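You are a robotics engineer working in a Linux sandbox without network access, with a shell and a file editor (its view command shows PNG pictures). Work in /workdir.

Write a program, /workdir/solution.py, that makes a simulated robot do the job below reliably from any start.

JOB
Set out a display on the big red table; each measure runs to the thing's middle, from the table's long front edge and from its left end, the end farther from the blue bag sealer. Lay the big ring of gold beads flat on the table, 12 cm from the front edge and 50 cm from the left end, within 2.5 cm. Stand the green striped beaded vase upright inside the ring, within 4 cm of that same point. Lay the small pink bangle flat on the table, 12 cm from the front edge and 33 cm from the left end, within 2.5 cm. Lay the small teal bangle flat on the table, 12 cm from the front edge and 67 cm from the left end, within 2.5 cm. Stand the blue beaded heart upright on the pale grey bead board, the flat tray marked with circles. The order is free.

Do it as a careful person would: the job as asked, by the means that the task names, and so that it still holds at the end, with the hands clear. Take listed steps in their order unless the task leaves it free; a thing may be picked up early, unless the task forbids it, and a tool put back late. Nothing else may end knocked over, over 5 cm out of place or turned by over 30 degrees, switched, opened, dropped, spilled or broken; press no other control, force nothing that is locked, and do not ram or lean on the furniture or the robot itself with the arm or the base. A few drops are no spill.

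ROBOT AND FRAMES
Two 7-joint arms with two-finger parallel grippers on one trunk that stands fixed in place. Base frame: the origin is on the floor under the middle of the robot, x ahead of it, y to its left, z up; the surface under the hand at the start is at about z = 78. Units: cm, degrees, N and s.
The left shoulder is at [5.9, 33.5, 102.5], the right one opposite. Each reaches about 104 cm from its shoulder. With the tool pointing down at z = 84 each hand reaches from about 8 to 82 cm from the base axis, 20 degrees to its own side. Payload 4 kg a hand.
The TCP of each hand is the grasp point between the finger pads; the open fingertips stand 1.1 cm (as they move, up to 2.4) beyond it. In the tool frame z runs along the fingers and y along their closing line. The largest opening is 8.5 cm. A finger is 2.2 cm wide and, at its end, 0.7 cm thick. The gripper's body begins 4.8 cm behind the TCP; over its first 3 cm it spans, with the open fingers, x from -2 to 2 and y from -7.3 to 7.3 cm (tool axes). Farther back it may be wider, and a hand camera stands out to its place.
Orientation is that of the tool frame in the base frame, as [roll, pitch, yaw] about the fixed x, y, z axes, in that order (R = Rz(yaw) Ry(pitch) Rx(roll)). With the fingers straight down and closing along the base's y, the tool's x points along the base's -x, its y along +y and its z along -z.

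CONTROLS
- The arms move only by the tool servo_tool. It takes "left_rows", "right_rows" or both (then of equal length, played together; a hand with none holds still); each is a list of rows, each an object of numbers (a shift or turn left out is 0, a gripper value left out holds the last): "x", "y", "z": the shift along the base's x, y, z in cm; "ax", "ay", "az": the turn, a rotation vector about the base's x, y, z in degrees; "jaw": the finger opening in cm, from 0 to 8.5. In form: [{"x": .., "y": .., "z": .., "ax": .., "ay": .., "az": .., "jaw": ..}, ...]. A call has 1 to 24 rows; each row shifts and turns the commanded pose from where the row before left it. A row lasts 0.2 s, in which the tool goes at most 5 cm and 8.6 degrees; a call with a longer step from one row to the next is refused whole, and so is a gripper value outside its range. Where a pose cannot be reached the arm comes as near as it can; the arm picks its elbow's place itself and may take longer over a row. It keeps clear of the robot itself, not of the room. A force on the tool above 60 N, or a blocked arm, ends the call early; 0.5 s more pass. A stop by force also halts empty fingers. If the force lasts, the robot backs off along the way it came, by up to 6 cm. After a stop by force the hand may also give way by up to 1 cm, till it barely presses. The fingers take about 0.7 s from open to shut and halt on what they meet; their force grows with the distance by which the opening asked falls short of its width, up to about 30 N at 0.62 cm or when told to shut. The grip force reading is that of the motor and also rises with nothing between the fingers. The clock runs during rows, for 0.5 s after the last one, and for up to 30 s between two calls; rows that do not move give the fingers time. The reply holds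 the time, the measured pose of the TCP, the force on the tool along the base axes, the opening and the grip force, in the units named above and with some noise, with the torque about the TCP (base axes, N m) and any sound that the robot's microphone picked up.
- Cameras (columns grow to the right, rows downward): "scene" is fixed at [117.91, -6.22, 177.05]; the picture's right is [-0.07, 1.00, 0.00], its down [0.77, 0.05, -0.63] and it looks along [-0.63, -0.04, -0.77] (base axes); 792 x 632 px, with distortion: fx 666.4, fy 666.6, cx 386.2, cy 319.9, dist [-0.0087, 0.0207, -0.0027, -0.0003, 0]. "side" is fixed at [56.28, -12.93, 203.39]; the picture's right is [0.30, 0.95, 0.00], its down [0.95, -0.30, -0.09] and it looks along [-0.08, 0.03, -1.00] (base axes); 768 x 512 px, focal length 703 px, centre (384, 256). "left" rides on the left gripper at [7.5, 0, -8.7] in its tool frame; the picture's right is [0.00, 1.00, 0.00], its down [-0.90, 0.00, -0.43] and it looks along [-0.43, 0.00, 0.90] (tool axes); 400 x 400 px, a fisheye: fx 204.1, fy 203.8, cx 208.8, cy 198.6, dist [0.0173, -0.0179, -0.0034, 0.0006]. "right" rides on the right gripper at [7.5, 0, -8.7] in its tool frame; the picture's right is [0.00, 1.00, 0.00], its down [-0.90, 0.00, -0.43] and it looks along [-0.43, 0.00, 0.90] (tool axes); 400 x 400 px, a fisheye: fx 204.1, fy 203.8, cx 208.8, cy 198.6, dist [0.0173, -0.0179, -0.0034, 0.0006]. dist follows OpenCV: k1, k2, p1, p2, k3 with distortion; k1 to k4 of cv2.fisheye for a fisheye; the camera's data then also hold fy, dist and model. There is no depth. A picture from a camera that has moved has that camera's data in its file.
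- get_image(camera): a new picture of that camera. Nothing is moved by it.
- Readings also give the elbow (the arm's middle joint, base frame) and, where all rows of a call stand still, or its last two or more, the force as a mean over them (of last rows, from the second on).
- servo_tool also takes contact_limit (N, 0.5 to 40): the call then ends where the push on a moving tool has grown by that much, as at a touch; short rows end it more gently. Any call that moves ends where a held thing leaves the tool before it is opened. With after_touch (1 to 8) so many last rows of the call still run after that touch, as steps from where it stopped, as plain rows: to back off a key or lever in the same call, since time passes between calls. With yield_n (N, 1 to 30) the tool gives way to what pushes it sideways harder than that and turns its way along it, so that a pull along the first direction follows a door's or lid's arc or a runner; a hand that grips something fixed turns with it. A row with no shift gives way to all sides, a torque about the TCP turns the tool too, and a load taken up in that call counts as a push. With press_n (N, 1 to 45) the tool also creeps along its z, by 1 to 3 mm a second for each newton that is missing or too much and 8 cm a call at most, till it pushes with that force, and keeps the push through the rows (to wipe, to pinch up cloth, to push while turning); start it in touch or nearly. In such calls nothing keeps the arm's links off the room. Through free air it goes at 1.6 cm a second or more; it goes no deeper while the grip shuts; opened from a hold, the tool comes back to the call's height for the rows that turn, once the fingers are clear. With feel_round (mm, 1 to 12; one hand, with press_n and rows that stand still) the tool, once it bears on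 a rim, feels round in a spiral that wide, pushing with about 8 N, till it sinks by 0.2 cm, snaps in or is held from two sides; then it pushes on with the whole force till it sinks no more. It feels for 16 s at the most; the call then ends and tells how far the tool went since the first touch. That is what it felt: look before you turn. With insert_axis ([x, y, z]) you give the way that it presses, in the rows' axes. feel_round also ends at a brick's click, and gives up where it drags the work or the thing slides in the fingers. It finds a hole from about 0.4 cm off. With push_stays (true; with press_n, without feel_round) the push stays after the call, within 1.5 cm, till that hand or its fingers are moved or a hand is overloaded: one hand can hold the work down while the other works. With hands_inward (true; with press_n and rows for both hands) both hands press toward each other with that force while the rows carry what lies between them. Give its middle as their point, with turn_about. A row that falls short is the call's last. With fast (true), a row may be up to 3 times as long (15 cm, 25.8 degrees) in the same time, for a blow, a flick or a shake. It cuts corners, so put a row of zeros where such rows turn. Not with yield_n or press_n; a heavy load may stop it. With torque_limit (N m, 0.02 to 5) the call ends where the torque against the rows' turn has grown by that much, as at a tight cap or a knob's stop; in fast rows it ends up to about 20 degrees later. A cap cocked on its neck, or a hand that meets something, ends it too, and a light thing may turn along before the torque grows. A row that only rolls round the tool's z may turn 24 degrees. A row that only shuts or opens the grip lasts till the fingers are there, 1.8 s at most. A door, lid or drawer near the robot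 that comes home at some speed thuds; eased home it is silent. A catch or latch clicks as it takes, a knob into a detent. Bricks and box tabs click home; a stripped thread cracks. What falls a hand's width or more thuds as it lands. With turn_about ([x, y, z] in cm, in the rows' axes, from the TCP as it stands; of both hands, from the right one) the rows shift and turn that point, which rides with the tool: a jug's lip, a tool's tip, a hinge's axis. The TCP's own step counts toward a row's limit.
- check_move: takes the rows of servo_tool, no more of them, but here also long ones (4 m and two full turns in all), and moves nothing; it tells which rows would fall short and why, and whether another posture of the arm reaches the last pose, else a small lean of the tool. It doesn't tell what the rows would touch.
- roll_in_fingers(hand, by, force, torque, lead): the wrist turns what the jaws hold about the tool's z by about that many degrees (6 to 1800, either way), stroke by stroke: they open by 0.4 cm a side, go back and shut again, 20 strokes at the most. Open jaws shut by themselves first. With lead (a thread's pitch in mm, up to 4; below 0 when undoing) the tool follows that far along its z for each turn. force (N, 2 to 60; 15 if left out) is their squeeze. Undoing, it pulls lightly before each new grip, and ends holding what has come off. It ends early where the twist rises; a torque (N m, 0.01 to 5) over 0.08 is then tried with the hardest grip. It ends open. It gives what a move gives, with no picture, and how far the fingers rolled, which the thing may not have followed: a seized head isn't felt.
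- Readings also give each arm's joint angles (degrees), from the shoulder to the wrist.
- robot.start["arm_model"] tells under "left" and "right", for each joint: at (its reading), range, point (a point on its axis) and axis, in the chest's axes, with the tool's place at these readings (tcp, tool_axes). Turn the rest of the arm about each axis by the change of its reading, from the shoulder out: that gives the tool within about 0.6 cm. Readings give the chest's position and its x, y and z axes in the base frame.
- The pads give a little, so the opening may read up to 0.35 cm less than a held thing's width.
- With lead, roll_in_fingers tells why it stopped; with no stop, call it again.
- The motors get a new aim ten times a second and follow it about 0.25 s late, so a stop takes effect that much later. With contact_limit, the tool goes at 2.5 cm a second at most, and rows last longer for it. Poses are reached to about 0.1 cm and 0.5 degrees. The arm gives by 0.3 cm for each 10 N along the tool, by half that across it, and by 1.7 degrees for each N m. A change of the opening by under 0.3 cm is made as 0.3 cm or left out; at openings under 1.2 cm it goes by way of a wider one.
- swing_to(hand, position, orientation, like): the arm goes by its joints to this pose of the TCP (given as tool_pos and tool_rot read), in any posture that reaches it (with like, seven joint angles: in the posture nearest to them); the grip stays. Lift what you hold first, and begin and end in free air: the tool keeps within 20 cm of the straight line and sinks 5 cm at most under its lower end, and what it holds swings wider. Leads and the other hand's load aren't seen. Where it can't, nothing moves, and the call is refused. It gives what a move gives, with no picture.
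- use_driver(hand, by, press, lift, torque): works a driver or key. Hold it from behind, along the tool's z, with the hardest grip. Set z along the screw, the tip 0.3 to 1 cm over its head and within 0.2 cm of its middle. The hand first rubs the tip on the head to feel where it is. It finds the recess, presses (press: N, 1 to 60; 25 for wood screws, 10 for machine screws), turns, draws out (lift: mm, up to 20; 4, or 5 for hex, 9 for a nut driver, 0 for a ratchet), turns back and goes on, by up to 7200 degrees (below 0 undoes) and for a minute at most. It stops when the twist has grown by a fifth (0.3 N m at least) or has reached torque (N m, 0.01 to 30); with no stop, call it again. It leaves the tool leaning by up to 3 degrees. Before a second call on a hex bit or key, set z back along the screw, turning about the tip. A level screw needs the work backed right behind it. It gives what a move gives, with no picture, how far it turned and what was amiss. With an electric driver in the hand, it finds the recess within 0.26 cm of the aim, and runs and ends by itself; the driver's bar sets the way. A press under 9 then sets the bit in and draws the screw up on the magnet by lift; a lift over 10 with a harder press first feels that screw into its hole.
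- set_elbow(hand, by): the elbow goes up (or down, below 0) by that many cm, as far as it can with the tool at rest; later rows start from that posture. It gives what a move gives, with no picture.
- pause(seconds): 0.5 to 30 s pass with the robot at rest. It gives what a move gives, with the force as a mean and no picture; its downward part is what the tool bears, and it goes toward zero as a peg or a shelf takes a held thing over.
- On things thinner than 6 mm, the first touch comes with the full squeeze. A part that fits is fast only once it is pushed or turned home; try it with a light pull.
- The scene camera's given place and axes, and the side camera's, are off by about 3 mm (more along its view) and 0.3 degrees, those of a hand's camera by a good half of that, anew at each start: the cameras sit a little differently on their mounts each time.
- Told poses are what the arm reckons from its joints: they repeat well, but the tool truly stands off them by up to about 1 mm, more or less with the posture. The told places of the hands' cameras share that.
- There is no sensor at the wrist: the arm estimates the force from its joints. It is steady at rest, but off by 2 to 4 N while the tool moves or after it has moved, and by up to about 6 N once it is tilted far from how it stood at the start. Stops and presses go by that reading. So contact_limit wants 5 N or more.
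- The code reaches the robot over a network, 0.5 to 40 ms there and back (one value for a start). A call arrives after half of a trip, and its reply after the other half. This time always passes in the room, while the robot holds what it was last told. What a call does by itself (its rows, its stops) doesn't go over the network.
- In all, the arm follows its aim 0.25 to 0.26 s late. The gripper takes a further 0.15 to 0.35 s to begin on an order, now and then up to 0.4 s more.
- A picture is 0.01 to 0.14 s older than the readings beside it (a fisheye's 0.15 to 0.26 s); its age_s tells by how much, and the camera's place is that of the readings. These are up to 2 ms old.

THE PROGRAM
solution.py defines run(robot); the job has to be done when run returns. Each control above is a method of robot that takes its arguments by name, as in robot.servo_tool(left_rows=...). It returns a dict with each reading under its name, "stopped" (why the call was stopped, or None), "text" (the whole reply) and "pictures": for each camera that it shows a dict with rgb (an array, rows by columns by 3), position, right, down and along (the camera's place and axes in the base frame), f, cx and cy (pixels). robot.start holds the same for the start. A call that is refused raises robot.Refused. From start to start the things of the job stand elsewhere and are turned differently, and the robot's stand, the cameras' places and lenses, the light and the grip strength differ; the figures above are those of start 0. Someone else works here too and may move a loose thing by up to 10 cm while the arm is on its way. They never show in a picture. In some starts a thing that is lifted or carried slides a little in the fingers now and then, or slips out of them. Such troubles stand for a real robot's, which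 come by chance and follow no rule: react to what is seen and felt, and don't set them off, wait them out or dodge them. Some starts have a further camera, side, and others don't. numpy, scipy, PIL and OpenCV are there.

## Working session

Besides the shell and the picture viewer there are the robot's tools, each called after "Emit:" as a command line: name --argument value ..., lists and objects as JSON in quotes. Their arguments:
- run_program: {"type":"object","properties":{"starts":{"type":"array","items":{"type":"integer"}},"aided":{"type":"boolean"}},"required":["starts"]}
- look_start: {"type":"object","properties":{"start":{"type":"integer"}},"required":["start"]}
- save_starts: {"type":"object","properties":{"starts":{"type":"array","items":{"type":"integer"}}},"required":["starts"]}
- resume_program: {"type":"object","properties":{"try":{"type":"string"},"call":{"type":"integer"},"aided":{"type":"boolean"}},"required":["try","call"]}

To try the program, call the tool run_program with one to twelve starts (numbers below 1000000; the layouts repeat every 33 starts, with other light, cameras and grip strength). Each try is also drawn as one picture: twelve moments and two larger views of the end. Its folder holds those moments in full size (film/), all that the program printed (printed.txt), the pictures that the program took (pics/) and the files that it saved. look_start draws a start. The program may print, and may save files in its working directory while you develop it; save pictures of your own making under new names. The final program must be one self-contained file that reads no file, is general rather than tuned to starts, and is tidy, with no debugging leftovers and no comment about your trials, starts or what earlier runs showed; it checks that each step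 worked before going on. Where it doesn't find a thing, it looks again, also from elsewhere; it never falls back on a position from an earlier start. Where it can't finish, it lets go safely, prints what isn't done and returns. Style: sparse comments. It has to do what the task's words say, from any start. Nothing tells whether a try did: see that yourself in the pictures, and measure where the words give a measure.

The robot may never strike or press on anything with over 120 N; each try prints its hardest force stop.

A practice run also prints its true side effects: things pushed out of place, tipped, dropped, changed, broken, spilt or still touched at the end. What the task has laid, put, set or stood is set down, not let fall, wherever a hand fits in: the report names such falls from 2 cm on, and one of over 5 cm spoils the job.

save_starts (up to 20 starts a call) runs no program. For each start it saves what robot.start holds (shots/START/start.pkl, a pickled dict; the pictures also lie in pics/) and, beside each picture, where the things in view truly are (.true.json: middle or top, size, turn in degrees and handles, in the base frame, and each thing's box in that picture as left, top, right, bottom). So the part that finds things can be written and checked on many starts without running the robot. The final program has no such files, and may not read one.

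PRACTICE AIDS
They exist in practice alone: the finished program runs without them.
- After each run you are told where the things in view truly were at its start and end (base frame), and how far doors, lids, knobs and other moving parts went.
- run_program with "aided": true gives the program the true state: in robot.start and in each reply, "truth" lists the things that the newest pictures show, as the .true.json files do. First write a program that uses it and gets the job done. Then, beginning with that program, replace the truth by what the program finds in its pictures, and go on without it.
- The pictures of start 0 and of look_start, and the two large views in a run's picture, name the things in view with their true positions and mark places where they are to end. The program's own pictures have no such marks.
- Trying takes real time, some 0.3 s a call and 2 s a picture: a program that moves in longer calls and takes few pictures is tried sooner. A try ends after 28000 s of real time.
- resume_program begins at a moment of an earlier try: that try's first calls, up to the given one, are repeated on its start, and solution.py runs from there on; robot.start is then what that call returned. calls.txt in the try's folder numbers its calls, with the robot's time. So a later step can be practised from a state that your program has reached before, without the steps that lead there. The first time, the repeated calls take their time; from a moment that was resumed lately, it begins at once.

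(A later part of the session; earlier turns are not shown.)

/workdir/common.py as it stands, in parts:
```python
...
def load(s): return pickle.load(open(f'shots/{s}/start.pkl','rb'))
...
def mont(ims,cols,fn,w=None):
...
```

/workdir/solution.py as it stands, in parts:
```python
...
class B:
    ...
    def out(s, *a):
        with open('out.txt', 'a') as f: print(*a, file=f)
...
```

Emit:
run_program --starts '[0,1,2,5,6,9,10,16,22,23]' --aided true

```text
start 0: the program ran to its end; ended at 147 s after 107 calls; force stops 0; side effects: none; picture: runs/005_start0/film.png
truly, at the start (base frame, cm): bead ring middle [44.6, -12.8, 79.0], turned -168.0 degrees; threading table front edge top [47.5, -9.0, 78.0], turned -90.0 degrees; striped beaded vase middle [52.4, -35.6, 93.4], turned -55.0 degrees; bead bangle middle [69.8, 0.0, 79.1], turned -90.0 degrees; bead bangle middle [70.3, -10.0, 79.1], turned -90.0 degrees; beaded heart middle [37.9, 33.9, 83.4], turned -90.0 degrees; bead board top [69.8, -5.0, 78.5], turned -90.0 degrees; jar lid middle [66.8, -28.5, 87.4], turned -90.0 degrees; beaded duck middle [62.7, 21.5, 81.7], turned -110.0 degrees; screw-top jar middle [66.8, -28.5, 82.9], turned -90.0 degrees; bag sealer time dial middle [67.1, -38.5, 83.2], turned to 0.0 degrees (shut 0.0, open 180.0); bead cup middle [66.8, 30.0, 81.8], turned -90.0 degrees; beaded pen pot middle [71.8, -22.0, 82.3], turned -90.0 degrees; thread spool middle [66.8, 14.0, 80.2], turned -90.0 degrees
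truly, at the end (base frame, cm): bead ring middle [47.3, 6.2, 79.0], turned -155.0 degrees; threading table front edge top [47.5, -9.0, 78.0], turned -90.0 degrees; striped beaded vase middle [47.1, 6.1, 93.4], turned -9.0 degrees; bead bangle middle [47.2, 23.0, 78.6], turned -73.0 degrees; bead bangle middle [46.9, -11.0, 78.6], turned -82.0 degrees; beaded heart middle [68.3, -2.1, 83.9], turned 151.0 degrees; bead board top [69.8, -5.0, 78.5], turned -90.0 degrees; jar lid middle [66.8, -28.5, 87.4], turned -90.0 degrees; bead board middle [69.8, -5.0, 78.6], turned -90.0 degrees; beaded pen pot middle [71.8, -22.0, 82.3], turned -90.0 degrees; screw-top jar middle [66.8, -28.5, 82.9], turned -90.0 degrees; thread spool middle [66.8, 14.0, 80.2], turned -90.0 degrees; beaded duck middle [62.7, 21.5, 81.7], turned -110.0 degrees; large bead middle [81.1, -1.0, 78.9], turned -90.0 degrees; large bead middle [82.3, -5.0, 79.0], turned -90.0 degrees; bag sealer time dial middle [67.1, -38.5, 83.2], turned to 0.0 degrees (shut 0.0, open 180.0)
truly, parts that move: bag sealer time dial turns from 0 (shut) to 180 (open) degrees: 0 at the start, 0 to 0 on the way, 0 at the end; bead gauge power switch turns from -28 (shut) to 28 (open) degrees: -28 at the start, -28 to -28 on the way, -28 at the end; counting scale tare button slides from 0 (shut) to 2 (open) mm: -0 at the start, -0 to -0 on the way, -0 at the end; bag sealer power switch turns from -28 (shut) to 28 (open) degrees: -28 at the start, -28 to -28 on the way, -28 at the end; bag sealer arm turns from -13 (shut) to 0 (open) degrees: -13 at the start, -13 to -13 on the way, -13 at the end

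start 1: the program ran to its end; ended at 153 s after 107 calls; force stops 0; side effects: none; picture: runs/005_start1/film.png
truly, at the start (base frame, cm): bead ring middle [57.3, -18.7, 79.0], turned -4.0 degrees; threading table front edge top [57.5, -9.0, 78.0], turned -90.0 degrees; striped beaded vase middle [53.6, -64.4, 93.4], turned 111.0 degrees; bead bangle middle [81.4, 0.0, 79.1], turned -90.0 degrees; bead bangle middle [81.9, -10.0, 79.1], turned -90.0 degrees; beaded heart middle [60.6, 35.5, 83.4], turned 169.0 degrees; bead board top [81.4, -5.0, 78.5], turned -90.0 degrees; beaded duck middle [74.3, 21.5, 81.7], turned -110.0 degrees; thread spool middle [78.4, 14.0, 80.2], turned -90.0 degrees
truly, at the end (base frame, cm): bead ring middle [57.1, 5.9, 79.0], turned 18.0 degrees; threading table front edge top [57.5, -9.0, 78.0], turned -90.0 degrees; striped beaded vase middle [56.9, 6.1, 93.4], turned -178.0 degrees; bead bangle middle [57.0, 23.0, 78.6], turned -83.0 degrees; bead bangle middle [56.7, -10.9, 78.6], turned -91.0 degrees; beaded heart middle [78.8, -1.6, 83.9], turned 153.0 degrees; bead board top [81.4, -5.2, 78.5], turned -90.0 degrees; jar lid middle [78.4, -28.5, 87.4], turned -90.0 degrees; bead board middle [81.4, -5.2, 78.6], turned -90.0 degrees; screw-top jar middle [78.4, -28.5, 82.9], turned -90.0 degrees; beaded pen pot middle [83.4, -22.0, 82.3], turned -90.0 degrees; thread spool middle [78.4, 14.0, 80.2], turned -90.0 degrees; beaded duck middle [74.3, 21.5, 81.7], turned -110.0 degrees; bag sealer time dial middle [77.1, -38.5, 83.2], turned to 0.0 degrees (shut 0.0, open 180.0); large bead middle [92.7, -1.0, 78.9], turned -90.0 degrees; large bead middle [93.9, -5.0, 79.0], turned -90.0 degrees
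truly, parts that move: bag sealer time dial turns from 0 (shut) to 180 (open) degrees: 0 at the start, 0 to 0 on the way, 0 at the end; bag sealer power switch turns from -28 (shut) to 28 (open) degrees: -28 at the start, -28 to -28 on the way, -28 at the end; bead gauge power switch turns from -28 (shut) to 28 (open) degrees: -28 at the start, -28 to -28 on the way, -28 at the end; counting scale tare button slides from 0 (shut) to 2 (open) mm: -0 at the start, -0 to -0 on the way, -0 at the end; bead spinner power switch turns from -28 (shut) to 28 (open) degrees: -28 at the start, -28 to -28 on the way, -28 at the end

start 2: the program ran to its end; ended at 149 s after 108 calls; force stops 0; side effects: none; picture: runs/005_start2/film.png
truly, at the start (base frame, cm): bead ring middle [43.0, -13.7, 79.0], turned -74.0 degrees; threading table front edge top [47.5, -9.0, 78.0], turned -90.0 degrees; striped beaded vase middle [53.2, -63.0, 93.4], turned -78.0 degrees; bead bangle middle [71.6, 0.0, 79.1], turned -90.0 degrees; bead bangle middle [72.1, -10.0, 79.1], turned -90.0 degrees; beaded heart middle [48.4, 41.4, 83.4], turned 62.0 degrees; bead board top [71.6, -5.0, 78.5], turned -90.0 degrees; jar lid middle [68.6, -28.5, 87.4], turned -90.0 degrees; screw-top jar middle [68.6, -28.5, 82.9], turned -90.0 degrees; bag sealer time dial middle [67.1, -38.5, 83.2], turned to 0.0 degrees (shut 0.0, open 180.0); beaded duck middle [64.5, 21.5, 81.7], turned -110.0 degrees; beaded pen pot middle [73.6, -22.0, 82.3], turned -90.0 degrees
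truly, at the end (base frame, cm): bead ring middle [47.0, 5.7, 79.0], turned -56.0 degrees; threading table front edge top [47.5, -9.0, 78.0], turned -90.0 degrees; striped beaded vase middle [47.0, 6.0, 93.4], turned -2.0 degrees; bead bangle middle [47.4, 23.0, 78.6], turned -74.0 degrees; bead bangle middle [46.9, -11.1, 78.6], turned -82.0 degrees; beaded heart middle [70.1, -2.0, 83.9], turned -29.0 degrees; bead board top [71.5, -5.1, 78.5], turned -90.0 degrees; jar lid middle [68.6, -28.5, 87.4], turned -90.0 degrees; bead board middle [71.5, -5.1, 78.6], turned -90.0 degrees; beaded pen pot middle [73.6, -22.0, 82.3], turned -90.0 degrees; screw-top jar middle [68.6, -28.5, 82.9], turned -90.0 degrees; thread spool middle [68.6, 14.0, 80.2], turned -90.0 degrees; beaded duck middle [64.5, 21.5, 81.7], turned -110.0 degrees; bag sealer time dial middle [67.1, -38.5, 83.2], turned to 0.0 degrees (shut 0.0, open 180.0); large bead middle [82.9, -1.0, 78.9], turned -90.0 degrees; large bead middle [84.1, -5.0, 79.0], turned -90.0 degrees
truly, parts that move: bag sealer time dial turns from 0 (shut) to 180 (open) degrees: 0 at the start, 0 to 0 on the way, 0 at the end; bead gauge power switch turns from -28 (shut) to 28 (open) degrees: -28 at the start, -28 to -28 on the way, -28 at the end; counting scale tare button slides from 0 (shut) to 2 (open) mm: -0 at the start, -0 to -0 on the way, -0 at the end; bag sealer power switch turns from -28 (shut) to 28 (open) degrees: -28 at the start, -28 to -28 on the way, -28 at the end; bag sealer arm turns from -13 (shut) to 0 (open) degrees: -13 at the start, -13 to -13 on the way, -13 at the end

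start 5: the program ran to its end; ended at 143 s after 106 calls; force stops 0; side effects: none; picture: runs/005_start5/film.png
truly, at the start (base frame, cm): bead ring middle [44.2, -9.6, 79.0], turned 54.0 degrees; threading table front edge top [47.5, -9.0, 78.0], turned -90.0 degrees; striped beaded vase middle [45.5, -37.6, 93.4], turned -169.0 degrees; bead bangle middle [75.0, 2.0, 79.1], turned -90.0 degrees; bead bangle middle [75.5, -8.0, 79.1], turned -90.0 degrees; beaded heart middle [43.0, 40.0, 83.4], turned -162.0 degrees; bead board top [75.0, -3.0, 78.5], turned -90.0 degrees; jar lid middle [72.0, -26.5, 87.4], turned -90.0 degrees; beaded duck middle [67.9, 23.5, 81.7], turned -110.0 degrees; bag sealer time dial middle [67.1, -38.5, 83.2], turned to 0.0 degrees (shut 0.0, open 180.0); screw-top jar middle [72.0, -26.5, 82.9], turned -90.0 degrees; thread spool middle [72.0, 16.0, 80.2], turned -90.0 degrees; bead cup middle [72.0, 32.0, 81.8], turned -90.0 degrees; beaded pen pot middle [77.0, -20.0, 82.3], turned -90.0 degrees
truly, at the end (base frame, cm): bead ring middle [47.2, 6.0, 79.0], turned 64.0 degrees; threading table front edge top [47.5, -9.0, 78.0], turned -90.0 degrees; striped beaded vase middle [47.1, 6.0, 93.4], turned -119.0 degrees; bead bangle middle [47.1, 23.0, 78.6], turned -82.0 degrees; bead bangle middle [47.1, -10.9, 78.6], turned -79.0 degrees; beaded heart middle [73.5, -0.1, 83.9], turned 154.0 degrees; bead board top [74.9, -4.5, 78.5], turned -90.0 degrees; jar lid middle [72.0, -26.5, 87.4], turned -90.0 degrees; bead board middle [74.9, -4.5, 78.6], turned -90.0 degrees; screw-top jar middle [72.0, -26.5, 82.9], turned -90.0 degrees; beaded pen pot middle [77.0, -20.0, 82.3], turned -90.0 degrees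; thread spool middle [72.0, 16.0, 80.2], turned -90.0 degrees; bag sealer time dial middle [67.1, -38.5, 83.2], turned to 0.0 degrees (shut 0.0, open 180.0); beaded duck middle [67.9, 23.5, 81.7], turned -110.0 degrees
truly, parts that move: bag sealer time dial turns from 0 (shut) to 180 (open) degrees: 0 at the start, 0 to 0 on the way, 0 at the end; bead spinner power switch turns from -28 (shut) to 28 (open) degrees: -28 at the start, -28 to -28 on the way, -28 at the end; bead gauge power switch turns from -28 (shut) to 28 (open) degrees: -28 at the start, -28 to -28 on the way, -28 at the end; counting scale tare button slides from 0 (shut) to 2 (open) mm: -0 at the start, -0 to -0 on the way, -0 at the end; bag sealer power switch turns from -28 (shut) to 28 (open) degrees: -28 at the start, -28 to -28 on the way, -28 at the end; bag sealer arm turns from -13 (shut) to 0 (open) degrees: -13 at the start, -13 to -13 on the way, -13 at the end

start 6: the program ran to its end; ended at 146 s after 107 calls; force stops 0; side effects: heart blue tipped; picture: runs/005_start6/film.png
truly, at the start (base frame, cm): bead ring middle [45.8, -20.5, 79.0], turned 91.0 degrees; threading table front edge top [52.5, -14.0, 78.0], turned -90.0 degrees; striped beaded vase middle [54.7, -39.5, 93.4], turned 31.0 degrees; bead bangle middle [82.9, -5.0, 79.1], turned -90.0 degrees; bead bangle middle [83.4, -15.0, 79.1], turned -90.0 degrees; beaded heart middle [64.3, 28.3, 83.4], turned 175.0 degrees; bead board top [82.9, -10.0, 78.5], turned -90.0 degrees; beaded duck middle [75.8, 16.5, 81.7], turned -110.0 degrees
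truly, at the end (base frame, cm): bead ring middle [51.9, 0.9, 79.0], turned 111.0 degrees; threading table front edge top [52.5, -14.0, 78.0], turned -90.0 degrees; striped beaded vase middle [52.0, 0.8, 93.4], turned 74.0 degrees; bead bangle middle [86.0, -5.6, 79.1], turned -71.0 degrees; bead bangle middle [52.1, -15.9, 78.6], turned -80.0 degrees; beaded heart middle [78.5, -6.1, 81.3], turned -159.0 degrees; bead board top [82.9, -10.0, 78.5], turned -90.0 degrees; jar lid middle [79.9, -33.5, 87.4], turned -90.0 degrees; bead board middle [82.9, -10.0, 78.6], turned -90.0 degrees; screw-top jar middle [79.9, -33.5, 82.9], turned -90.0 degrees; thread spool middle [79.9, 9.0, 80.2], turned -90.0 degrees; beaded pen pot middle [84.9, -27.0, 82.3], turned -90.0 degrees; bag sealer time dial middle [72.1, -43.5, 83.2], turned to 0.0 degrees (shut 0.0, open 180.0); beaded duck middle [75.8, 16.5, 81.7], turned -110.0 degrees
truly, parts that move: bag sealer time dial turns from 0 (shut) to 180 (open) degrees: 0 at the start, 0 to 0 on the way, 0 at the end; bead gauge power switch turns from -28 (shut) to 28 (open) degrees: -28 at the start, -28 to -28 on the way, -28 at the end; bead spinner power switch turns from -28 (shut) to 28 (open) degrees: -28 at the start, -28 to -28 on the way, -28 at the end; counting scale tare button slides from 0 (shut) to 2 (open) mm: -0 at the start, -0 to -0 on the way, -0 at the end; bag sealer power switch turns from -28 (shut) to 28 (open) degrees: -28 at the start, -28 to -28 on the way, -28 at the end; bag sealer arm turns from -13 (shut) to 0 (open) degrees: -13 at the start, -13 to -13 on the way, -13 at the end

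start 9: the program ran to its end; ended at 150 s after 108 calls; force stops 0; side effects: none; picture: runs/005_start9/film.png
truly, at the start (base frame, cm): bead ring middle [49.1, -9.8, 79.0], turned -162.0 degrees; threading table front edge top [47.5, -4.0, 78.0], turned -90.0 degrees; striped beaded vase middle [46.5, -54.5, 93.4], turned 72.0 degrees; bead bangle middle [78.5, 5.0, 79.1], turned -90.0 degrees; bead bangle middle [79.0, -5.0, 79.1], turned -90.0 degrees; beaded heart middle [40.2, 42.9, 83.4], turned 101.0 degrees; bead board top [78.5, 0.0, 78.5], turned -90.0 degrees; bag sealer time dial middle [67.1, -33.5, 83.2], turned to 0.0 degrees (shut 0.0, open 180.0); jar lid middle [75.5, -23.5, 87.4], turned -90.0 degrees; beaded duck middle [71.4, 26.5, 81.7], turned -110.0 degrees; thread spool middle [75.5, 19.0, 80.2], turned -90.0 degrees; screw-top jar middle [75.5, -23.5, 82.9], turned -90.0 degrees
truly, at the end (base frame, cm): bead ring middle [47.0, 11.1, 79.0], turned -143.0 degrees; threading table front edge top [47.5, -4.0, 78.0], turned -90.0 degrees; striped beaded vase middle [46.9, 11.0, 93.4], turned 147.0 degrees; bead bangle middle [47.2, 28.1, 78.6], turned -77.0 degrees; bead bangle middle [47.1, -5.9, 78.6], turned -77.0 degrees; beaded heart middle [77.1, 3.2, 83.9], turned -23.0 degrees; bead board top [78.5, 0.0, 78.5], turned -90.0 degrees; jar lid middle [75.5, -23.5, 87.4], turned -90.0 degrees; bead board middle [78.5, 0.0, 78.6], turned -90.0 degrees; screw-top jar middle [75.5, -23.5, 82.9], turned -90.0 degrees; thread spool middle [75.5, 19.0, 80.2], turned -90.0 degrees; beaded pen pot middle [80.5, -17.0, 82.3], turned -90.0 degrees; bag sealer time dial middle [67.1, -33.5, 83.2], turned to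 0.0 degrees (shut 0.0, open 180.0); beaded duck middle [71.4, 26.5, 81.7], turned -110.0 degrees
truly, parts that move: bag sealer time dial turns from 0 (shut) to 180 (open) degrees: 0 at the start, 0 to 0 on the way, 0 at the end; bag sealer arm turns from -13 (shut) to 0 (open) degrees: -13 at the start, -13 to -13 on the way, -13 at the end; bead gauge power switch turns from -28 (shut) to 28 (open) degrees: -28 at the start, -28 to -28 on the way, -28 at the end; bead spinner power switch turns from -28 (shut) to 28 (open) degrees: -28 at the start, -28 to -28 on the way, -28 at the end; bag sealer power switch turns from -28 (shut) to 28 (open) degrees: -28 at the start, -28 to -28 on the way, -28 at the end

start 10: the program ran to its end; ended at 149 s after 107 calls; force stops 0; side effects: none; picture: runs/005_start10/film.png
truly, at the start (base frame, cm): bead ring middle [52.5, -13.2, 79.0], turned -137.0 degrees; threading table front edge top [47.5, -4.0, 78.0], turned -90.0 degrees; striped beaded vase middle [43.6, -40.9, 93.4], turned -109.0 degrees; bead bangle middle [79.5, 5.0, 79.1], turned -90.0 degrees; bead bangle middle [80.0, -5.0, 79.1], turned -90.0 degrees; beaded heart middle [44.5, 39.9, 83.4], turned 180.0 degrees; bead board top [79.5, 0.0, 78.5], turned -90.0 degrees; bag sealer time dial middle [67.1, -33.5, 83.2], turned to 0.0 degrees (shut 0.0, open 180.0); jar lid middle [76.5, -23.5, 87.4], turned -90.0 degrees; screw-top jar middle [76.5, -23.5, 82.9], turned -90.0 degrees
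truly, at the end (base frame, cm): bead ring middle [47.0, 10.9, 79.0], turned -113.0 degrees; threading table front edge top [47.5, -4.0, 78.0], turned -90.0 degrees; striped beaded vase middle [47.0, 11.2, 93.4], turned -51.0 degrees; bead bangle middle [47.2, 28.0, 78.6], turned -77.0 degrees; bead bangle middle [47.3, -5.7, 78.6], turned -73.0 degrees; beaded heart middle [77.9, 3.1, 83.9], turned 157.0 degrees; bead board top [79.5, 0.0, 78.5], turned -90.0 degrees; jar lid middle [76.5, -23.5, 87.4], turned -90.0 degrees; bead board middle [79.5, 0.0, 78.6], turned -90.0 degrees; screw-top jar middle [76.5, -23.5, 82.9], turned -90.0 degrees; thread spool middle [76.5, 19.0, 80.2], turned -90.0 degrees; beaded pen pot middle [81.5, -17.0, 82.3], turned -90.0 degrees; bag sealer time dial middle [67.1, -33.5, 83.2], turned to 0.0 degrees (shut 0.0, open 180.0); beaded duck middle [72.4, 26.5, 81.7], turned -110.0 degrees
truly, parts that move: bag sealer time dial turns from 0 (shut) to 180 (open) degrees: 0 at the start, 0 to 0 on the way, 0 at the end; bag sealer power switch turns from -28 (shut) to 28 (open) degrees: -28 at the start, -28 to -28 on the way, -28 at the end; bag sealer arm turns from -13 (shut) to 0 (open) degrees: -13 at the start, -13 to -13 on the way, -13 at the end; bead gauge power switch turns from -28 (shut) to 28 (open) degrees: -28 at the start, -28 to -28 on the way, -28 at the end; bead spinner power switch turns from -28 (shut) to 28 (open) degrees: -28 at the start, -28 to -28 on the way, -28 at the end

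start 16: the program ran to its end; ended at 145 s after 107 calls; force stops 0; side effects: none; picture: runs/005_start16/film.png
truly, at the start (base frame, cm): bead ring middle [52.8, -13.2, 79.0], turned 38.0 degrees; threading table front edge top [52.5, -9.0, 78.0], turned -90.0 degrees; striped beaded vase middle [51.4, -51.8, 93.4], turned 25.0 degrees; bead bangle middle [76.5, 0.0, 79.1], turned -90.0 degrees; bead bangle middle [77.0, -10.0, 79.1], turned -90.0 degrees; beaded heart middle [56.3, 43.8, 83.4], turned -176.0 degrees; bead board top [76.5, -5.0, 78.5], turned -90.0 degrees; beaded duck middle [69.4, 21.5, 81.7], turned -110.0 degrees; jar lid middle [73.5, -28.5, 87.4], turned -90.0 degrees; bead cup middle [73.5, 30.0, 81.8], turned -90.0 degrees; thread spool middle [73.5, 14.0, 80.2], turned -90.0 degrees
truly, at the end (base frame, cm): bead ring middle [51.7, 5.6, 79.0], turned 58.0 degrees; threading table front edge top [52.5, -9.0, 78.0], turned -90.0 degrees; striped beaded vase middle [52.0, 6.0, 93.4], turned 83.0 degrees; bead bangle middle [52.3, 22.9, 78.6], turned -80.0 degrees; bead bangle middle [52.2, -10.8, 78.6], turned -79.0 degrees; beaded heart middle [75.0, -2.0, 83.9], turned 153.0 degrees; bead board top [76.1, -6.1, 78.5], turned -90.0 degrees; jar lid middle [73.5, -28.5, 87.4], turned -90.0 degrees; bead board middle [76.1, -6.1, 78.6], turned -90.0 degrees; screw-top jar middle [73.5, -28.5, 82.9], turned -90.0 degrees; beaded pen pot middle [78.5, -22.0, 82.3], turned -90.0 degrees; thread spool middle [73.5, 14.0, 80.2], turned -90.0 degrees; beaded duck middle [69.4, 21.5, 81.7], turned -110.0 degrees; bag sealer time dial middle [72.1, -38.5, 83.2], turned to 0.0 degrees (shut 0.0, open 180.0);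 large bead middle [87.8, -1.0, 78.9], turned -90.0 degrees; large bead middle [89.0, -5.0, 79.0], turned -90.0 degrees
truly, parts that move: bag sealer time dial turns from 0 (shut) to 180 (open) degrees: 0 at the start, 0 to 0 on the way, 0 at the end; bead gauge power switch turns from -28 (shut) to 28 (open) degrees: -28 at the start, -28 to -28 on the way, -28 at the end; counting scale tare button slides from 0 (shut) to 2 (open) mm: -0 at the start, -0 to -0 on the way, -0 at the end; bead spinner power switch turns from -28 (shut) to 28 (open) degrees: -28 at the start, -28 to -28 on the way, -28 at the end; bag sealer power switch turns from -28 (shut) to 28 (open) degrees: -28 at the start, -28 to -28 on the way, -28 at the end; bag sealer arm turns from -13 (shut) to 0 (open) degrees: -13 at the start, -13 to -13 on the way, -13 at the end

start 22: the program ran to its end; ended at 151 s after 108 calls; force stops 0; side effects: none; picture: runs/005_start22/film.png
truly, at the start (base frame, cm): bead ring middle [50.0, -28.4, 79.0], turned -119.0 degrees; threading table front edge top [47.5, -14.0, 78.0], turned -90.0 degrees; striped beaded vase middle [50.1, -70.8, 93.4], turned 1.0 degrees; bead bangle middle [70.4, -5.0, 79.1], turned -90.0 degrees; bead bangle middle [70.9, -15.0, 79.1], turned -90.0 degrees; beaded heart middle [56.5, 41.4, 83.4], turned 146.0 degrees; bead board top [70.4, -10.0, 78.5], turned -90.0 degrees; beaded duck middle [63.3, 16.5, 81.7], turned -110.0 degrees; thread spool middle [67.4, 9.0, 80.2], turned -90.0 degrees; bead cup middle [67.4, 25.0, 81.8], turned -90.0 degrees; jar lid middle [67.4, -33.5, 87.4], turned -90.0 degrees; bead cup middle [69.4, 34.0, 81.8], turned -90.0 degrees
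truly, at the end (base frame, cm): bead ring middle [46.9, 0.8, 79.0], turned -84.0 degrees; threading table front edge top [47.5, -14.0, 78.0], turned -90.0 degrees; striped beaded vase middle [47.2, 0.8, 93.4], turned 81.0 degrees; bead bangle middle [47.2, 18.0, 78.6], turned -78.0 degrees; bead bangle middle [47.0, -16.0, 78.6], turned -83.0 degrees; beaded heart middle [68.9, -7.1, 83.9], turned 147.0 degrees; bead board top [70.9, -9.1, 78.5], turned -90.0 degrees; jar lid middle [67.4, -33.5, 87.4], turned -90.0 degrees; bead board middle [70.9, -9.1, 78.6], turned -90.0 degrees; beaded pen pot middle [72.4, -27.0, 82.3], turned -90.0 degrees; screw-top jar middle [67.4, -33.5, 82.9], turned -90.0 degrees; thread spool middle [67.4, 9.0, 80.2], turned -90.0 degrees; beaded duck middle [63.3, 16.5, 81.7], turned -110.0 degrees; bag sealer time dial middle [67.1, -43.5, 83.2], turned to 0.0 degrees (shut 0.0, open 180.0); large bead middle [81.7, -6.0, 78.9], turned -90.0 degrees; large bead middle [82.9, -10.0, 79.0], turned -90.0 degrees
truly, parts that move: bag sealer time dial turns from 0 (shut) to 180 (open) degrees: 0 at the start, 0 to 0 on the way, 0 at the end; bag sealer power switch turns from -28 (shut) to 28 (open) degrees: -28 at the start, -28 to -28 on the way, -28 at the end; bag sealer arm turns from -13 (shut) to 0 (open) degrees: -13 at the start, -13 to -13 on the way, -13 at the end; bead gauge power switch turns from -28 (shut) to 28 (open) degrees: -28 at the start, -28 to -28 on the way, -28 at the end; counting scale tare button slides from 0 (shut) to 2 (open) mm: -0 at the start, -0 to -0 on the way, -0 at the end; bead spinner power switch turns from -28 (shut) to 28 (open) degrees: -28 at the start, -28 to -28 on the way, -28 at the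 end

start 23: the program ran to its end; ended at 148 s after 108 calls; force stops 0; side effects: none; picture: runs/005_start23/film.png
truly, at the start (base frame, cm): bead ring middle [57.0, -30.8, 79.0], turned 149.0 degrees; threading table front edge top [47.5, -14.0, 78.0], turned -90.0 degrees; striped beaded vase middle [56.4, -59.6, 93.4], turned -164.0 degrees; bead bangle middle [78.2, -5.0, 79.1], turned -90.0 degrees; bead bangle middle [78.7, -15.0, 79.1], turned -90.0 degrees; beaded heart middle [58.7, 39.5, 83.4], turned -32.0 degrees; bead board top [78.2, -10.0, 78.5], turned -90.0 degrees; bag sealer time dial middle [67.1, -43.5, 83.2], turned to 0.0 degrees (shut 0.0, open 180.0); jar lid middle [75.2, -33.5, 87.4], turned -90.0 degrees; beaded duck middle [71.1, 16.5, 81.7], turned -110.0 degrees; screw-top jar middle [75.2, -33.5, 82.9], turned -90.0 degrees; thread spool middle [75.2, 9.0, 80.2], turned -90.0 degrees; bead cup middle [75.2, 25.0, 81.8], turned -90.0 degrees; beaded pen pot middle [80.2, -27.0, 82.3], turned -90.0 degrees
truly, at the end (base frame, cm): bead ring middle [47.1, 1.1, 79.0], turned -175.0 degrees; threading table front edge top [47.5, -14.0, 78.0], turned -90.0 degrees; striped beaded vase middle [46.9, 1.1, 93.4], turned -97.0 degrees; bead bangle middle [47.1, 18.1, 78.6], turned -89.0 degrees; bead bangle middle [47.3, -15.8, 78.6], turned -79.0 degrees; beaded heart middle [76.8, -6.9, 83.9], turned -30.0 degrees; bead board top [78.7, -9.1, 78.5], turned -90.0 degrees; jar lid middle [75.2, -33.5, 87.4], turned -90.0 degrees; bead board middle [78.7, -9.1, 78.6], turned -90.0 degrees; screw-top jar middle [75.2, -33.5, 82.9], turned -90.0 degrees; thread spool middle [75.2, 9.0, 80.2], turned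 -90.0 degrees; beaded pen pot middle [80.2, -27.0, 82.3], turned -90.0 degrees; bag sealer time dial middle [67.1, -43.5, 83.2], turned to 0.0 degrees (shut 0.0, open 180.0); beaded duck middle [71.1, 16.5, 81.7], turned -110.0 degrees
truly, parts that move: bag sealer time dial turns from 0 (shut) to 180 (open) degrees: 0 at the start, 0 to 0 on the way, 0 at the end; bag sealer power switch turns from -28 (shut) to 28 (open) degrees: -28 at the start, -28 to -28 on the way, -28 at the end; bag sealer arm turns from -13 (shut) to 0 (open) degrees: -13 at the start, -13 to -13 on the way, -13 at the end; bead gauge power switch turns from -28 (shut) to 28 (open) degrees: -28 at the start, -28 to -28 on the way, -28 at the end; bead spinner power switch turns from -28 (shut) to 28 (open) degrees: -28 at the start, -28 to -28 on the way, -28 at the end; counting scale tare button slides from 0 (shut) to 2 (open) mm: -0 at the start, -0 to -0 on the way, -0 at the end
```

```bash
cd /workdir; cat > events.py <<'E'
import sys,pickle,glob,numpy as np
from scipy.spatial.transform import Rotation as Rot
np.set_printoptions(precision=1,suppress=True)
def named(T,prev):
    o={}
    for t in T:
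        if t['name']=='bead bangle': continue
        if 'centre' in t or t['name']=='bead board' and 'top' in t:
            n=t['name']+('' if 'centre' in t else ' top')
            if n in('bead cup','large bead','bead board'): continue
            o[n]=t
    B=[t for t in T if t['name']=='bead bangle']
    if 'pink' not in prev and len(B)==2:
        B.sort(key=lambda t:-t['centre'][1]); o['pink'],o['teal']=B
    elif 'pink' in prev:
        d=lambda t,k:np.linalg.norm(np.array(t['centre'])-prev[k]['centre'])
        if len(B)==2:
            if min(d(B[0],'pink'),d(B[1],'teal'))>min(d(B[1],'pink'),d(B[0],'teal')): B=B[::-1]
            o['pink'],o['teal']=B
        elif B: o['pink' if d(B[0],'pink')<d(B[0],'teal') else 'teal']=B[0]
    return o
for d in sys.argv[1:]:
    C=pickle.load(open(d+'/calls.pkl','rb')); prev={}; pst=None; print('==',d)
    for i,(tag,hand,st) in enumerate(C):
        cur=named(st['truth'],prev)
        p=np.array(st[hand+'_tool_pos']); R=Rot.from_euler('xyz',st[hand+'_tool_rot'],degrees=True).as_matrix()
        for n,t in cur.items():
            if n in prev:
                c=np.array(t.get('centre',t.get('top'))); c0=np.array(prev[n].get('centre',prev[n].get('top')))
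                if np.linalg.norm(c-c0)>0.45 or abs(t.get('tilt',0)-prev[n].get('tilt',0))>1:
                    p0=np.array(pst[hand+'_tool_pos']); R0=Rot.from_euler('xyz',pst[hand+'_tool_rot'],degrees=True).as_matrix()
                    rel=R.T@(c-p)-R0.T@(c0-p0)
                    if np.linalg.norm(rel)>0.3 or abs(t.get('tilt',0)-prev[n].get('tilt',0))>1:
                        print(i,st['clock'],tag,hand[0],n,c0,'->',c,'yaw',prev[n].get('yaw'),t.get('yaw'),'tilt',prev[n].get('tilt'),t.get('tilt'),'tcp',p0,p,'o',st[hand+'_opening'],'rel',rel)
        prev.update(cur); pst=st
E
python3 events.py runs/005_*; grep -h -E "stop=[a-zA-M]" runs/005_*/out.txt | sed -e 's/F=.*stop=/ /' | cut -c1-170 | grep -v "103\.[0-9]*\]" | head -20
```

```text
== runs/005_start0
== runs/005_start1
23 55.6 move l pink [81.6  0.1 79.1] -> [81.4 -0.1 81.8] yaw -87.0 -92.0 tilt 0 5 tcp [82.4  3.4 81.2] [82.4  3.2 83.9] o 1.21 rel [-0.2  0.1 -0. ]
24 59.1 move l pink [81.4 -0.1 81.8] -> [57.1 23.  81.6] yaw -92.0 -80.0 tilt 5 8 tcp [82.4  3.2 83.9] [57.4 26.4 83.8] o 1.21 rel [-0.1 -0.   0.1]
26 62.5 jaw l pink [57.2 23.1 79. ] -> [57.  23.  78.6] yaw -81.0 -83.0 tilt 7 0 tcp [57.5 26.4 81.1] [57.4 26.4 81.1] o 3.19 rel [-0.2  0.1  0.4]
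35 77.8 move r teal [82.1 -9.9 79.1] -> [ 81.7 -10.1  81.8] yaw -86.0 -94.0 tilt 0 10 tcp [80.6 -6.9 81.3] [80.7 -6.9 84.2] o 1.15 rel [-0.5  0.   0.1]
38 83.8 jaw r teal [ 56.9 -11.   79.3] -> [ 56.7 -10.9  78.6] yaw -87.0 -91.0 tilt 9 0 tcp [55.5 -7.9 81.5] [55.5 -7.9 81.5] o 3.19 rel [-0.4 -0.2  0.6]
49 105.1 move l beaded heart [60.7 35.5 86.6] -> [79.3 -1.8 87.2] yaw 169.0 153.0 tilt 1 6 tcp [60.2 35.6 88.9] [79.5 -1.9 89.4] o 5.33 rel [-0.6  0.  -0.4]
51 108.8 jaw l beaded heart [79.5 -1.9 84.2] -> [78.8 -1.6 83.9] yaw 153.0 153.0 tilt 7 0 tcp [79.6 -2.  86.4] [79.6 -1.9 86.4] o 8.53 rel [-0.8  0.  -0. ]
== runs/005_start10
23 53.2 move l pink [79.9  4.9 79.1] -> [79.6  5.  81.9] yaw -86.0 -89.0 tilt 1 5 tcp [80.6  8.3 81.3] [80.5  8.3 84.3] o 1.2 rel [-0.2  0.   0.1]
26 60.5 jaw l pink [47.2 27.9 78.9] -> [47.2 28.  78.6] yaw -76.0 -77.0 tilt 4 0 tcp [47.3 31.3 81.1] [47.3 31.3 81.1] o 3.24 rel [-0.1 -0.1  0.3]
== runs/005_start16
12 33.2 move r bead ring [ 52.6 -13.4  81.9] -> [51.8  5.9 81.4] yaw 40.0 58.0 tilt 0 7 tcp [ 55.1 -18.8  83.5] [55.9  1.6 83.5] o 1.96 rel [-0.1  0.   0.5]
13 34.9 move r bead ring [51.8  5.9 81.4] -> [51.8  5.7 79.1] yaw 58.0 58.0 tilt 7 1 tcp [55.9  1.6 83.5] [55.9  1.4 80.5] o 1.96 rel [-0.  -0.  -0.7]
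22 50.5 jaw l bead board top [76.6 -5.  78.5] -> [76.1 -6.1 78.5] yaw -90.0 -90.0 tilt None None tcp [77.7  3.3 81. ] [77.7  3.3 81.1] o 1.21 rel [-0.   1.3  0.1]
22 50.5 jaw l teal [ 77.1 -10.1  79.1] -> [ 76.6 -11.2  79.1] yaw -90.0 -90.0 tilt 0 0 tcp [77.7  3.3 81. ] [77.7  3.3 81.1] o 1.21 rel [-0.   1.3  0.1]
60 133.3 move r striped beaded vase [ 51.4 -51.8  93.4] -> [ 51.3 -51.9  96.3] yaw 26.0 24.0 tilt 0 0 tcp [ 51.3 -51.8 103.4] [ 51.4 -51.8 106.8] o 7.07 rel [-0.6 -0.  -0.2]
== runs/005_start2
== runs/005_start22
22 51.4 jaw l bead board top [ 70.4 -10.   78.5] -> [71.  -9.3 78.5] yaw -90.0 -90.0 tilt None None tcp [72.  -2.  81.1] [72.  -2.2 81.2] o 1.4 rel [ 0.  -1.   0.1]
22 51.4 jaw l teal [ 70.9 -15.   79.1] -> [ 71.6 -14.1  79.1] yaw -90.0 -90.0 tilt 0 0 tcp [72.  -2.  81.1] [72.  -2.2 81.2] o 1.4 rel [ 0.  -1.2  0.1]
== runs/005_start23
22 51.7 jaw l bead board top [ 78.2 -10.   78.5] -> [78.8 -9.2 78.5] yaw -90.0 -90.0 tilt None None tcp [79.3 -1.9 81.2] [79.4 -2.  81.3] o 1.32 rel [ 0.  -1.1  0.1]
22 51.7 jaw l teal [ 78.7 -15.   79.1] -> [ 79.4 -14.   79.1] yaw -90.0 -90.0 tilt 0 0 tcp [79.3 -1.9 81.2] [79.4 -2.  81.3] o 1.32 rel [ 0.  -1.3  0.2]
23 52.9 move l pink [78.3 -5.2 79.1] -> [78.1 -4.6 81.6] yaw -90.0 -96.0 tilt 0 7 tcp [79.4 -2.  81.3] [79.5 -1.6 83.9] o 1.15 rel [-0.4 -0.  -0. ]
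26 60.2 jaw l pink [47.1 18.1 79. ] -> [47.1 18.1 78.6] yaw -89.0 -89.0 tilt 7 0 tcp [48.1 21.3 81. ] [48.1 21.3 81. ] o 3.19 rel [-0.2 -0.   0.4]
== runs/005_start5
22 50.9 jaw l bead board top [75.1 -3.  78.5] -> [74.7 -4.  78.5] yaw -90.0 -90.0 tilt None None tcp [76.2  5.3 81. ] [76.2  5.3 81.2] o 1.25 rel [0.  1.1 0.1]
22 50.9 jaw l teal [75.6 -8.1 79.1] -> [75.1 -9.2 79.1] yaw -90.0 -90.0 tilt 0 0 tcp [76.2  5.3 81. ] [76.2  5.3 81.2] o 1.25 rel [-0.   1.3  0.1]
34 71.2 jaw r bead board top [74.6 -4.  78.5] -> [74.8 -4.5 78.5] yaw -90.0 -90.0 tilt None None tcp [73.9 -6.  81.1] [73.9 -6.  81.1] o 1.28 rel [0.  0.5 0. ]
60 132.5 move r striped beaded vase [ 45.5 -37.6  93.4] -> [ 45.5 -37.5  96.4] yaw -169.0 -168.0 tilt 0 0 tcp [ 45.5 -37.6 103.4] [ 45.5 -37.6 106.9] o 7.12 rel [-0.5 -0.1 -0. ]
== runs/005_start6
52 106.8 jaw l beaded heart [81.6 -7.  85.1] -> [82.3 -6.  84.9] yaw 152.0 158.0 tilt 0 12 tcp [81.2 -6.7 87.5] [81.  -6.8 87.5] o 8.53 rel [ 0.1 -1.3  0.3]
53 108.5 move l beaded heart [82.3 -6.  84.9] -> [78.5 -6.1 81.3] yaw 158.0 -159.0 tilt 12 80 tcp [81.  -6.8 87.5] [77.2 -4.8 93. ] o 8.53 rel [-4.   1.8  8.3]
53 108.5 move l pink [83.1 -5.2 79.1] -> [86.  -5.6 79.1] yaw -90.0 -71.0 tilt 0 0 tcp [81.  -6.8 87.5] [77.2 -4.8 93. ] o 8.53 rel [ 3.  -1.2  8.4]
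== runs/005_start9
23 51.7 move l pink [78.9  5.  79.1] -> [78.6  5.1 82. ] yaw -86.0 -89.0 tilt 0 5 tcp [79.6  8.3 81.3] [79.5  8.3 84.3] o 1.2 rel [-0.2 -0.   0. ]
24 55.4 move l pink [78.6  5.1 82. ] -> [47.  27.9 81.4] yaw -89.0 -76.0 tilt 5 8 tcp [79.5  8.3 84.3] [47.2 31.2 83.8] o 1.2 rel [-0.1  0.   0.1]
25 57.4 move l pink [47.  27.9 81.4] -> [47.2 28.1 79. ] yaw -76.0 -76.0 tilt 8 5 tcp [47.2 31.2 83.8] [47.4 31.4 81.1] o 1.2 rel [ 0.1  0.  -0.3]
26 58.9 jaw l pink [47.2 28.1 79. ] -> [47.2 28.1 78.6] yaw -76.0 -77.0 tilt 5 0 tcp [47.4 31.4 81.1] [47.3 31.4 81.1] o 3.25 rel [-0.  -0.   0.4]
35 71.8 move r teal [79.1 -5.  79.1] -> [79.2 -4.9 81.9] yaw -89.0 -89.0 tilt 0 4 tcp [77.6 -2.  81.3] [77.6 -1.9 84.2] o 1.2 rel [-0.   0.   0.1]
37 76.9 move r teal [47.  -5.9 81.6] -> [47.2 -5.8 78.7] yaw -77.0 -77.0 tilt 4 2 tcp [44.8 -3.3 83.9] [45.  -3.2 80.9] o 1.2 rel [ 0.  -0.  -0.1]
38 78.2 jaw r teal [47.2 -5.8 78.7] -> [47.1 -5.9 78.6] yaw -77.0 -77.0 tilt 2 0 tcp [45.  -3.2 80.9] [45.  -3.3 80.7] o 3.17 rel [-0.   0.1 -0.1]
move       t=61.2 [57.52, 26.44, 81.08] [179.6, -24.2, -11.4]  stopped in row 4 (left hand): the force on the tool changed by as much as was asked; the commanded pose now
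move       t=82.5 [55.46, -7.93, 81.49] [179.9, -18.3, 23.6]  stopped in row 4 (right hand): the force on the tool changed by as much as was asked; the commanded pose now
move       t=107.3 [79.64, -1.97, 86.37] [-179.9, -24.8, -25.7]  stopped in row 5 (left hand): the force on the tool changed by as much as was asked; the commanded pose n
move       t=59.2 [47.32, 31.31, 81.13] [179.9, -17.0, -7.8]  stopped in row 4 (left hand): the force on the tool changed by as much as was asked; the commanded pose now 
move       t=105.4 [77.76, 3.12, 86.37] [-179.8, -17.9, -23.1]  stopped in row 5 (left hand): the force on the tool changed by as much as was asked; the commanded pose no
move       t=58.7 [48.07, 21.32, 81.05] [179.9, -23.1, -20.2]  stopped in row 4 (left hand): the force on the tool changed by as much as was asked; the commanded pose now
move       t=102.5 [73.31, 0.09, 86.42] [-179.9, -13.1, -26.3]  stopped in row 5 (left hand): the force on the tool changed by as much as was asked; the commanded pose no
move       t=52.4 [83.95, -1.66, 84.09] [-179.8, -30.8, -26.9]  stopped in row 2 (left hand): the held thing left the tool; the commanded pose is now the measured one ['s
move       t=105.3 [81.16, -6.74, 87.47] [-179.5, -31.8, -28.2]  stopped in row 5 (left hand): the force on the tool changed by as much as was asked; the commanded pose n
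move       t=57.4 [47.35, 31.44, 81.12] [-179.8, -15.5, -7.3]  stopped in row 4 (left hand): the force on the tool changed by as much as was asked; the commanded pose now
```

```bash
cd /workdir; python3 - <<'E'
import pickle,glob,numpy as np
from scipy.spatial.transform import Rotation as Rot
np.set_printoptions(precision=2,suppress=True)
for d in sorted(glob.glob('runs/005_*')):
    C=pickle.load(open(d+'/calls.pkl','rb'))
    for i,(tag,hand,st) in enumerate(C):
        if tag=='jaw' and st[hand+'_opening']<2.5:
            o=[]
            for j in (i-2,i-1,i,i+1):
                s=C[j][2]; o.append(round(s[hand+'_contact_force'][2],1))
            p=np.array(st[hand+'_tool_pos']); R=Rot.from_euler('xyz',st[hand+'_tool_rot'],degrees=True).as_matrix()
            t=np.degrees(np.arccos(-R[2,2])); p0=np.array(C[i-1][2][hand+'_tool_pos'])
            low=lambda p:p[2]+2.4*R[2,2]-1.1*abs(R[2,0])
            print(d[9:],hand[0],'tilt %.0f'%t,'low %.2f -> %.2f'%(low(p0),low(p)),'Fz',o,'open',st[hand+'_opening'],C[i+1][2][hand+'_opening'],'g',st[hand+'_gripper_force'])
E
sed -n '/t=49/,/t=56/p' runs/005_start6/out.txt | cut -c1-330 | head; grep -h -o "sound.*\|heard.*\|thud.*" runs/005_*/out.txt | head
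```

```text
start0 r tilt 0 low 78.18 -> 78.21 Fz [0.8, 1.3, 1.6, -0.1] open 1.97 1.97 g 29.4
start0 l tilt 5 low 78.57 -> 78.59 Fz [1.3, 0.7, 0.6, -0.9] open 1.39 1.39 g 30.1
start0 r tilt 0 low 78.54 -> 78.58 Fz [0.3, 1.2, 1.3, 0.5] open 1.2 1.2 g 30.1
start1 r tilt 0 low 78.19 -> 78.19 Fz [-0.1, 1.3, 1.4, -1.6] open 2.01 2.01 g 41.1
start1 l tilt 24 low 78.40 -> 78.51 Fz [3.3, 3.2, 5.1, -0.5] open 1.33 1.21 g 40.3
start1 r tilt 18 low 78.53 -> 78.67 Fz [1.2, 0.9, 0.5, -1.5] open 1.36 1.15 g 41.0
start10 r tilt 0 low 78.03 -> 78.07 Fz [-1.4, -1.8, -1.6, -1.5] open 1.99 1.99 g 22.6
start10 l tilt 17 low 78.73 -> 78.71 Fz [0.0, 0.5, 0.0, -2.0] open 1.24 1.2 g 22.5
start10 r tilt 18 low 78.56 -> 78.57 Fz [0.1, 0.8, 1.0, -1.6] open 1.27 1.27 g 22.3
start16 r tilt 0 low 78.16 -> 78.18 Fz [-0.2, -2.8, -2.6, -0.5] open 1.96 1.96 g 36.0
start16 l tilt 16 low 78.41 -> 78.53 Fz [2.0, 4.8, 4.4, -1.2] open 1.21 1.21 g 36.0
start16 r tilt 8 low 78.69 -> 78.68 Fz [-0.1, -0.1, -0.5, -0.7] open 1.33 1.33 g 35.9
start2 r tilt 0 low 78.13 -> 78.14 Fz [0.0, 0.0, 0.0, -2.7] open 1.96 1.96 g 27.7
start2 l tilt 8 low 78.40 -> 78.53 Fz [1.7, 1.9, 4.6, -0.7] open 1.4 1.4 g 28.0
start2 r tilt 1 low 78.45 -> 78.56 Fz [0.0, 1.1, 2.2, -3.1] open 1.2 1.2 g 27.5
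start22 r tilt 0 low 78.16 -> 78.16 Fz [1.0, 1.4, 1.6, -0.6] open 1.96 1.96 g 25.0
start22 l tilt 10 low 78.57 -> 78.67 Fz [1.4, 1.5, 2.6, -1.5] open 1.4 1.4 g 24.2
start22 r tilt 0 low 78.66 -> 78.68 Fz [1.8, 1.0, 1.3, -0.5] open 1.27 1.27 g 24.7
start23 r tilt 0 low 78.06 -> 78.17 Fz [0.6, -0.3, -0.5, -1.5] open 1.95 1.95 g 37.0
start23 l tilt 23 low 78.53 -> 78.62 Fz [2.3, 3.9, 3.2, -0.7] open 1.32 1.15 g 36.7
start23 r tilt 13 low 78.55 -> 78.56 Fz [0.2, 1.0, 1.6, -0.1] open 1.41 1.41 g 36.5
start5 r tilt 0 low 78.10 -> 78.11 Fz [-1.8, -2.6, -2.4, -3.3] open 2.0 2.0 g 20.6
start5 l tilt 12 low 78.45 -> 78.57 Fz [3.2, 4.2, 5.0, 1.0] open 1.25 1.25 g 20.7
start5 r tilt 7 low 78.56 -> 78.59 Fz [-0.4, -2.0, -0.3, -2.8] open 1.28 1.28 g 20.6
start6 r tilt 0 low 78.13 -> 78.13 Fz [1.6, 0.4, 0.5, -0.5] open 1.97 1.97 g 44.9
start6 l tilt 31 low 79.24 -> 79.34 Fz [2.2, 0.8, 4.6, 1.7] open 0.0 0.0 g 34.5
start6 r tilt 19 low 78.64 -> 78.66 Fz [1.2, 1.4, 2.4, 0.6] open 1.28 1.28 g 45.0
start9 r tilt 0 low 78.07 -> 78.08 Fz [-1.0, -2.6, -1.7, -2.8] open 1.95 1.95 g 22.4
start9 l tilt 15 low 78.64 -> 78.71 Fz [0.6, 2.6, 2.4, 1.1] open 1.25 1.2 g 22.4
start9 r tilt 16 low 78.69 -> 78.72 Fz [-1.8, -1.2, -0.9, -2.7] open 1.2 1.2 g 22.7
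move       t=49.9 [84.09, -1.73, 81.86] [-179.9, -31.1, -26.3] F=[-1.2, 0.2, 0.8] T=[0.17, -0.17, 0.14] o=3.45 g=0.1 q=[22.0, 69.5, -5.0, 37.1, 4.1, 42.4, 1.6] stop=None []
      err [ 0.14 -0.01  0.6 ] [ 0.03 -0.13  0.32]
   pic bead bangle at
jaw        t=51.5 [84.09, -1.79, 81.96] [-179.9, -31.0, -26.3] F=[0.8, -0.9, 4.6] T=[0.28, 0.13, 0.07] o=0.0 g=34.5 q=[22.1, 69.7, -4.9, 36.5, 4.1, 43.0, 1.5] stop=None []
move       t=52.4 [83.95, -1.66, 84.09] [-179.8, -30.8, -26.9] F=[-0.3, 0.0, 1.7] T=[0.3, 0.0, 0.04] o=0.0 g=35.8 q=[21.9, 68.1, -5.3, 36.0, 4.0, 45.2, 2.2] stop=stopped in row 2 (left hand): the held thing left the tool; the commanded pose is now the measured one ['stopped in row 2 (left hand): the held thing left the tool; the
      err [ 0.    0.06 -0.17] [ 0.24  0.1  -0.23]
   pic bead bangle held
move       t=56.1 [52.57, 21.45, 83.81] [-179.9, -31.4, -18.7] F=[1.3, 0.2, 2.5] T=[0.16, 0.34, -0.02] o=0.0 g=36.4 q=[7.1, 29.0, -5.6, 129.3, 6.2, -9.4, 0.9] stop=None []
```

```bash
cd /workdir; grep -n -B8 "t=49.9" runs/005_start6/out.txt | cut -c1-200; python3 - <<'E'
import sys; sys.path.insert(0,'/workdir')
from common import *
L=pickle.load(open('/workdir/runs/005_start6/log.pkl','rb'))
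ims=[cv2.resize(L[i]['pic']['rgb'][100:300,110:310],(500,500),interpolation=cv2.INTER_CUBIC) for i in (11,12)]
L=pickle.load(open('/workdir/runs/005_start16/log.pkl','rb'))
ims+=[cv2.resize(L[i]['pic']['rgb'][100:300,110:310],(500,500),interpolation=cv2.INTER_CUBIC) for i in (11,12)]
mont(ims,4,'/workdir/v/a.png')
import re,glob
E=[]
for f in glob.glob('/workdir/runs/005_*/out.txt'):
    t=open(f).read().split('\n')
    for a,b in zip(t,t[1:]):
        if b.startswith('      err') and 'stop=None' in a:
            E.append([float(x) for x in re.findall(r'-?\d+\.\d*(?:e-?\d+)?',b)][:6])
E=np.array(E); print(len(E)); print(np.percentile(np.abs(E),[50,90,99,100],axis=0).round(2))
E
```

```text
44-      err [-0.11 -0.01  0.03] [ 0.09  0.18 -0.13]
45-   pic bead bangle high
46-move       t=45.8 [83.99, -1.65, 88.23] [179.8, -31.2, -26.6] F=[-0.1, -0.4, 2.1] T=[0.35, 0.17, 0.08] o=3.45 g=0.0 q=[21.7, 65.9, -5.7, 33.5, 3.9, 49.6, 2.4] stop=None []
47-      err [ 0.04  0.07 -0.03] [-0.24 -0.1  -0.14]
48-   pic bead bangle hover
49-tilt 31 [83.95 -1.72 81.26]
50-move       t=47.5 [83.78, -1.6, 83.66] [179.8, -31.2, -26.6] F=[0.9, -0.5, 2.2] T=[0.41, 0.2, 0.11] o=3.45 g=0.1 q=[21.6, 67.7, -5.5, 38.1, 4.0, 43.2, 2.2] stop=None []
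51-      err [-0.17  0.12 -0.6 ] [-0.24 -0.1  -0.14]
52:move       t=49.9 [84.09, -1.73, 81.86] [-179.9, -31.1, -26.3] F=[-1.2, 0.2, 0.8] T=[0.17, -0.17, 0.14] o=3.45 g=0.1 q=[22.0, 69.5, -5.0, 37.1, 4.1, 42.4, 1.6] stop=None []
501
[[0.03 0.04 0.04 0.1  0.11 0.13]
 [0.09 0.1  0.12 0.3  0.31 0.31]
 [0.17 0.15 0.42 0.45 0.57 0.5 ]
 [0.27 0.24 0.6  0.5  0.67 0.64]]
```

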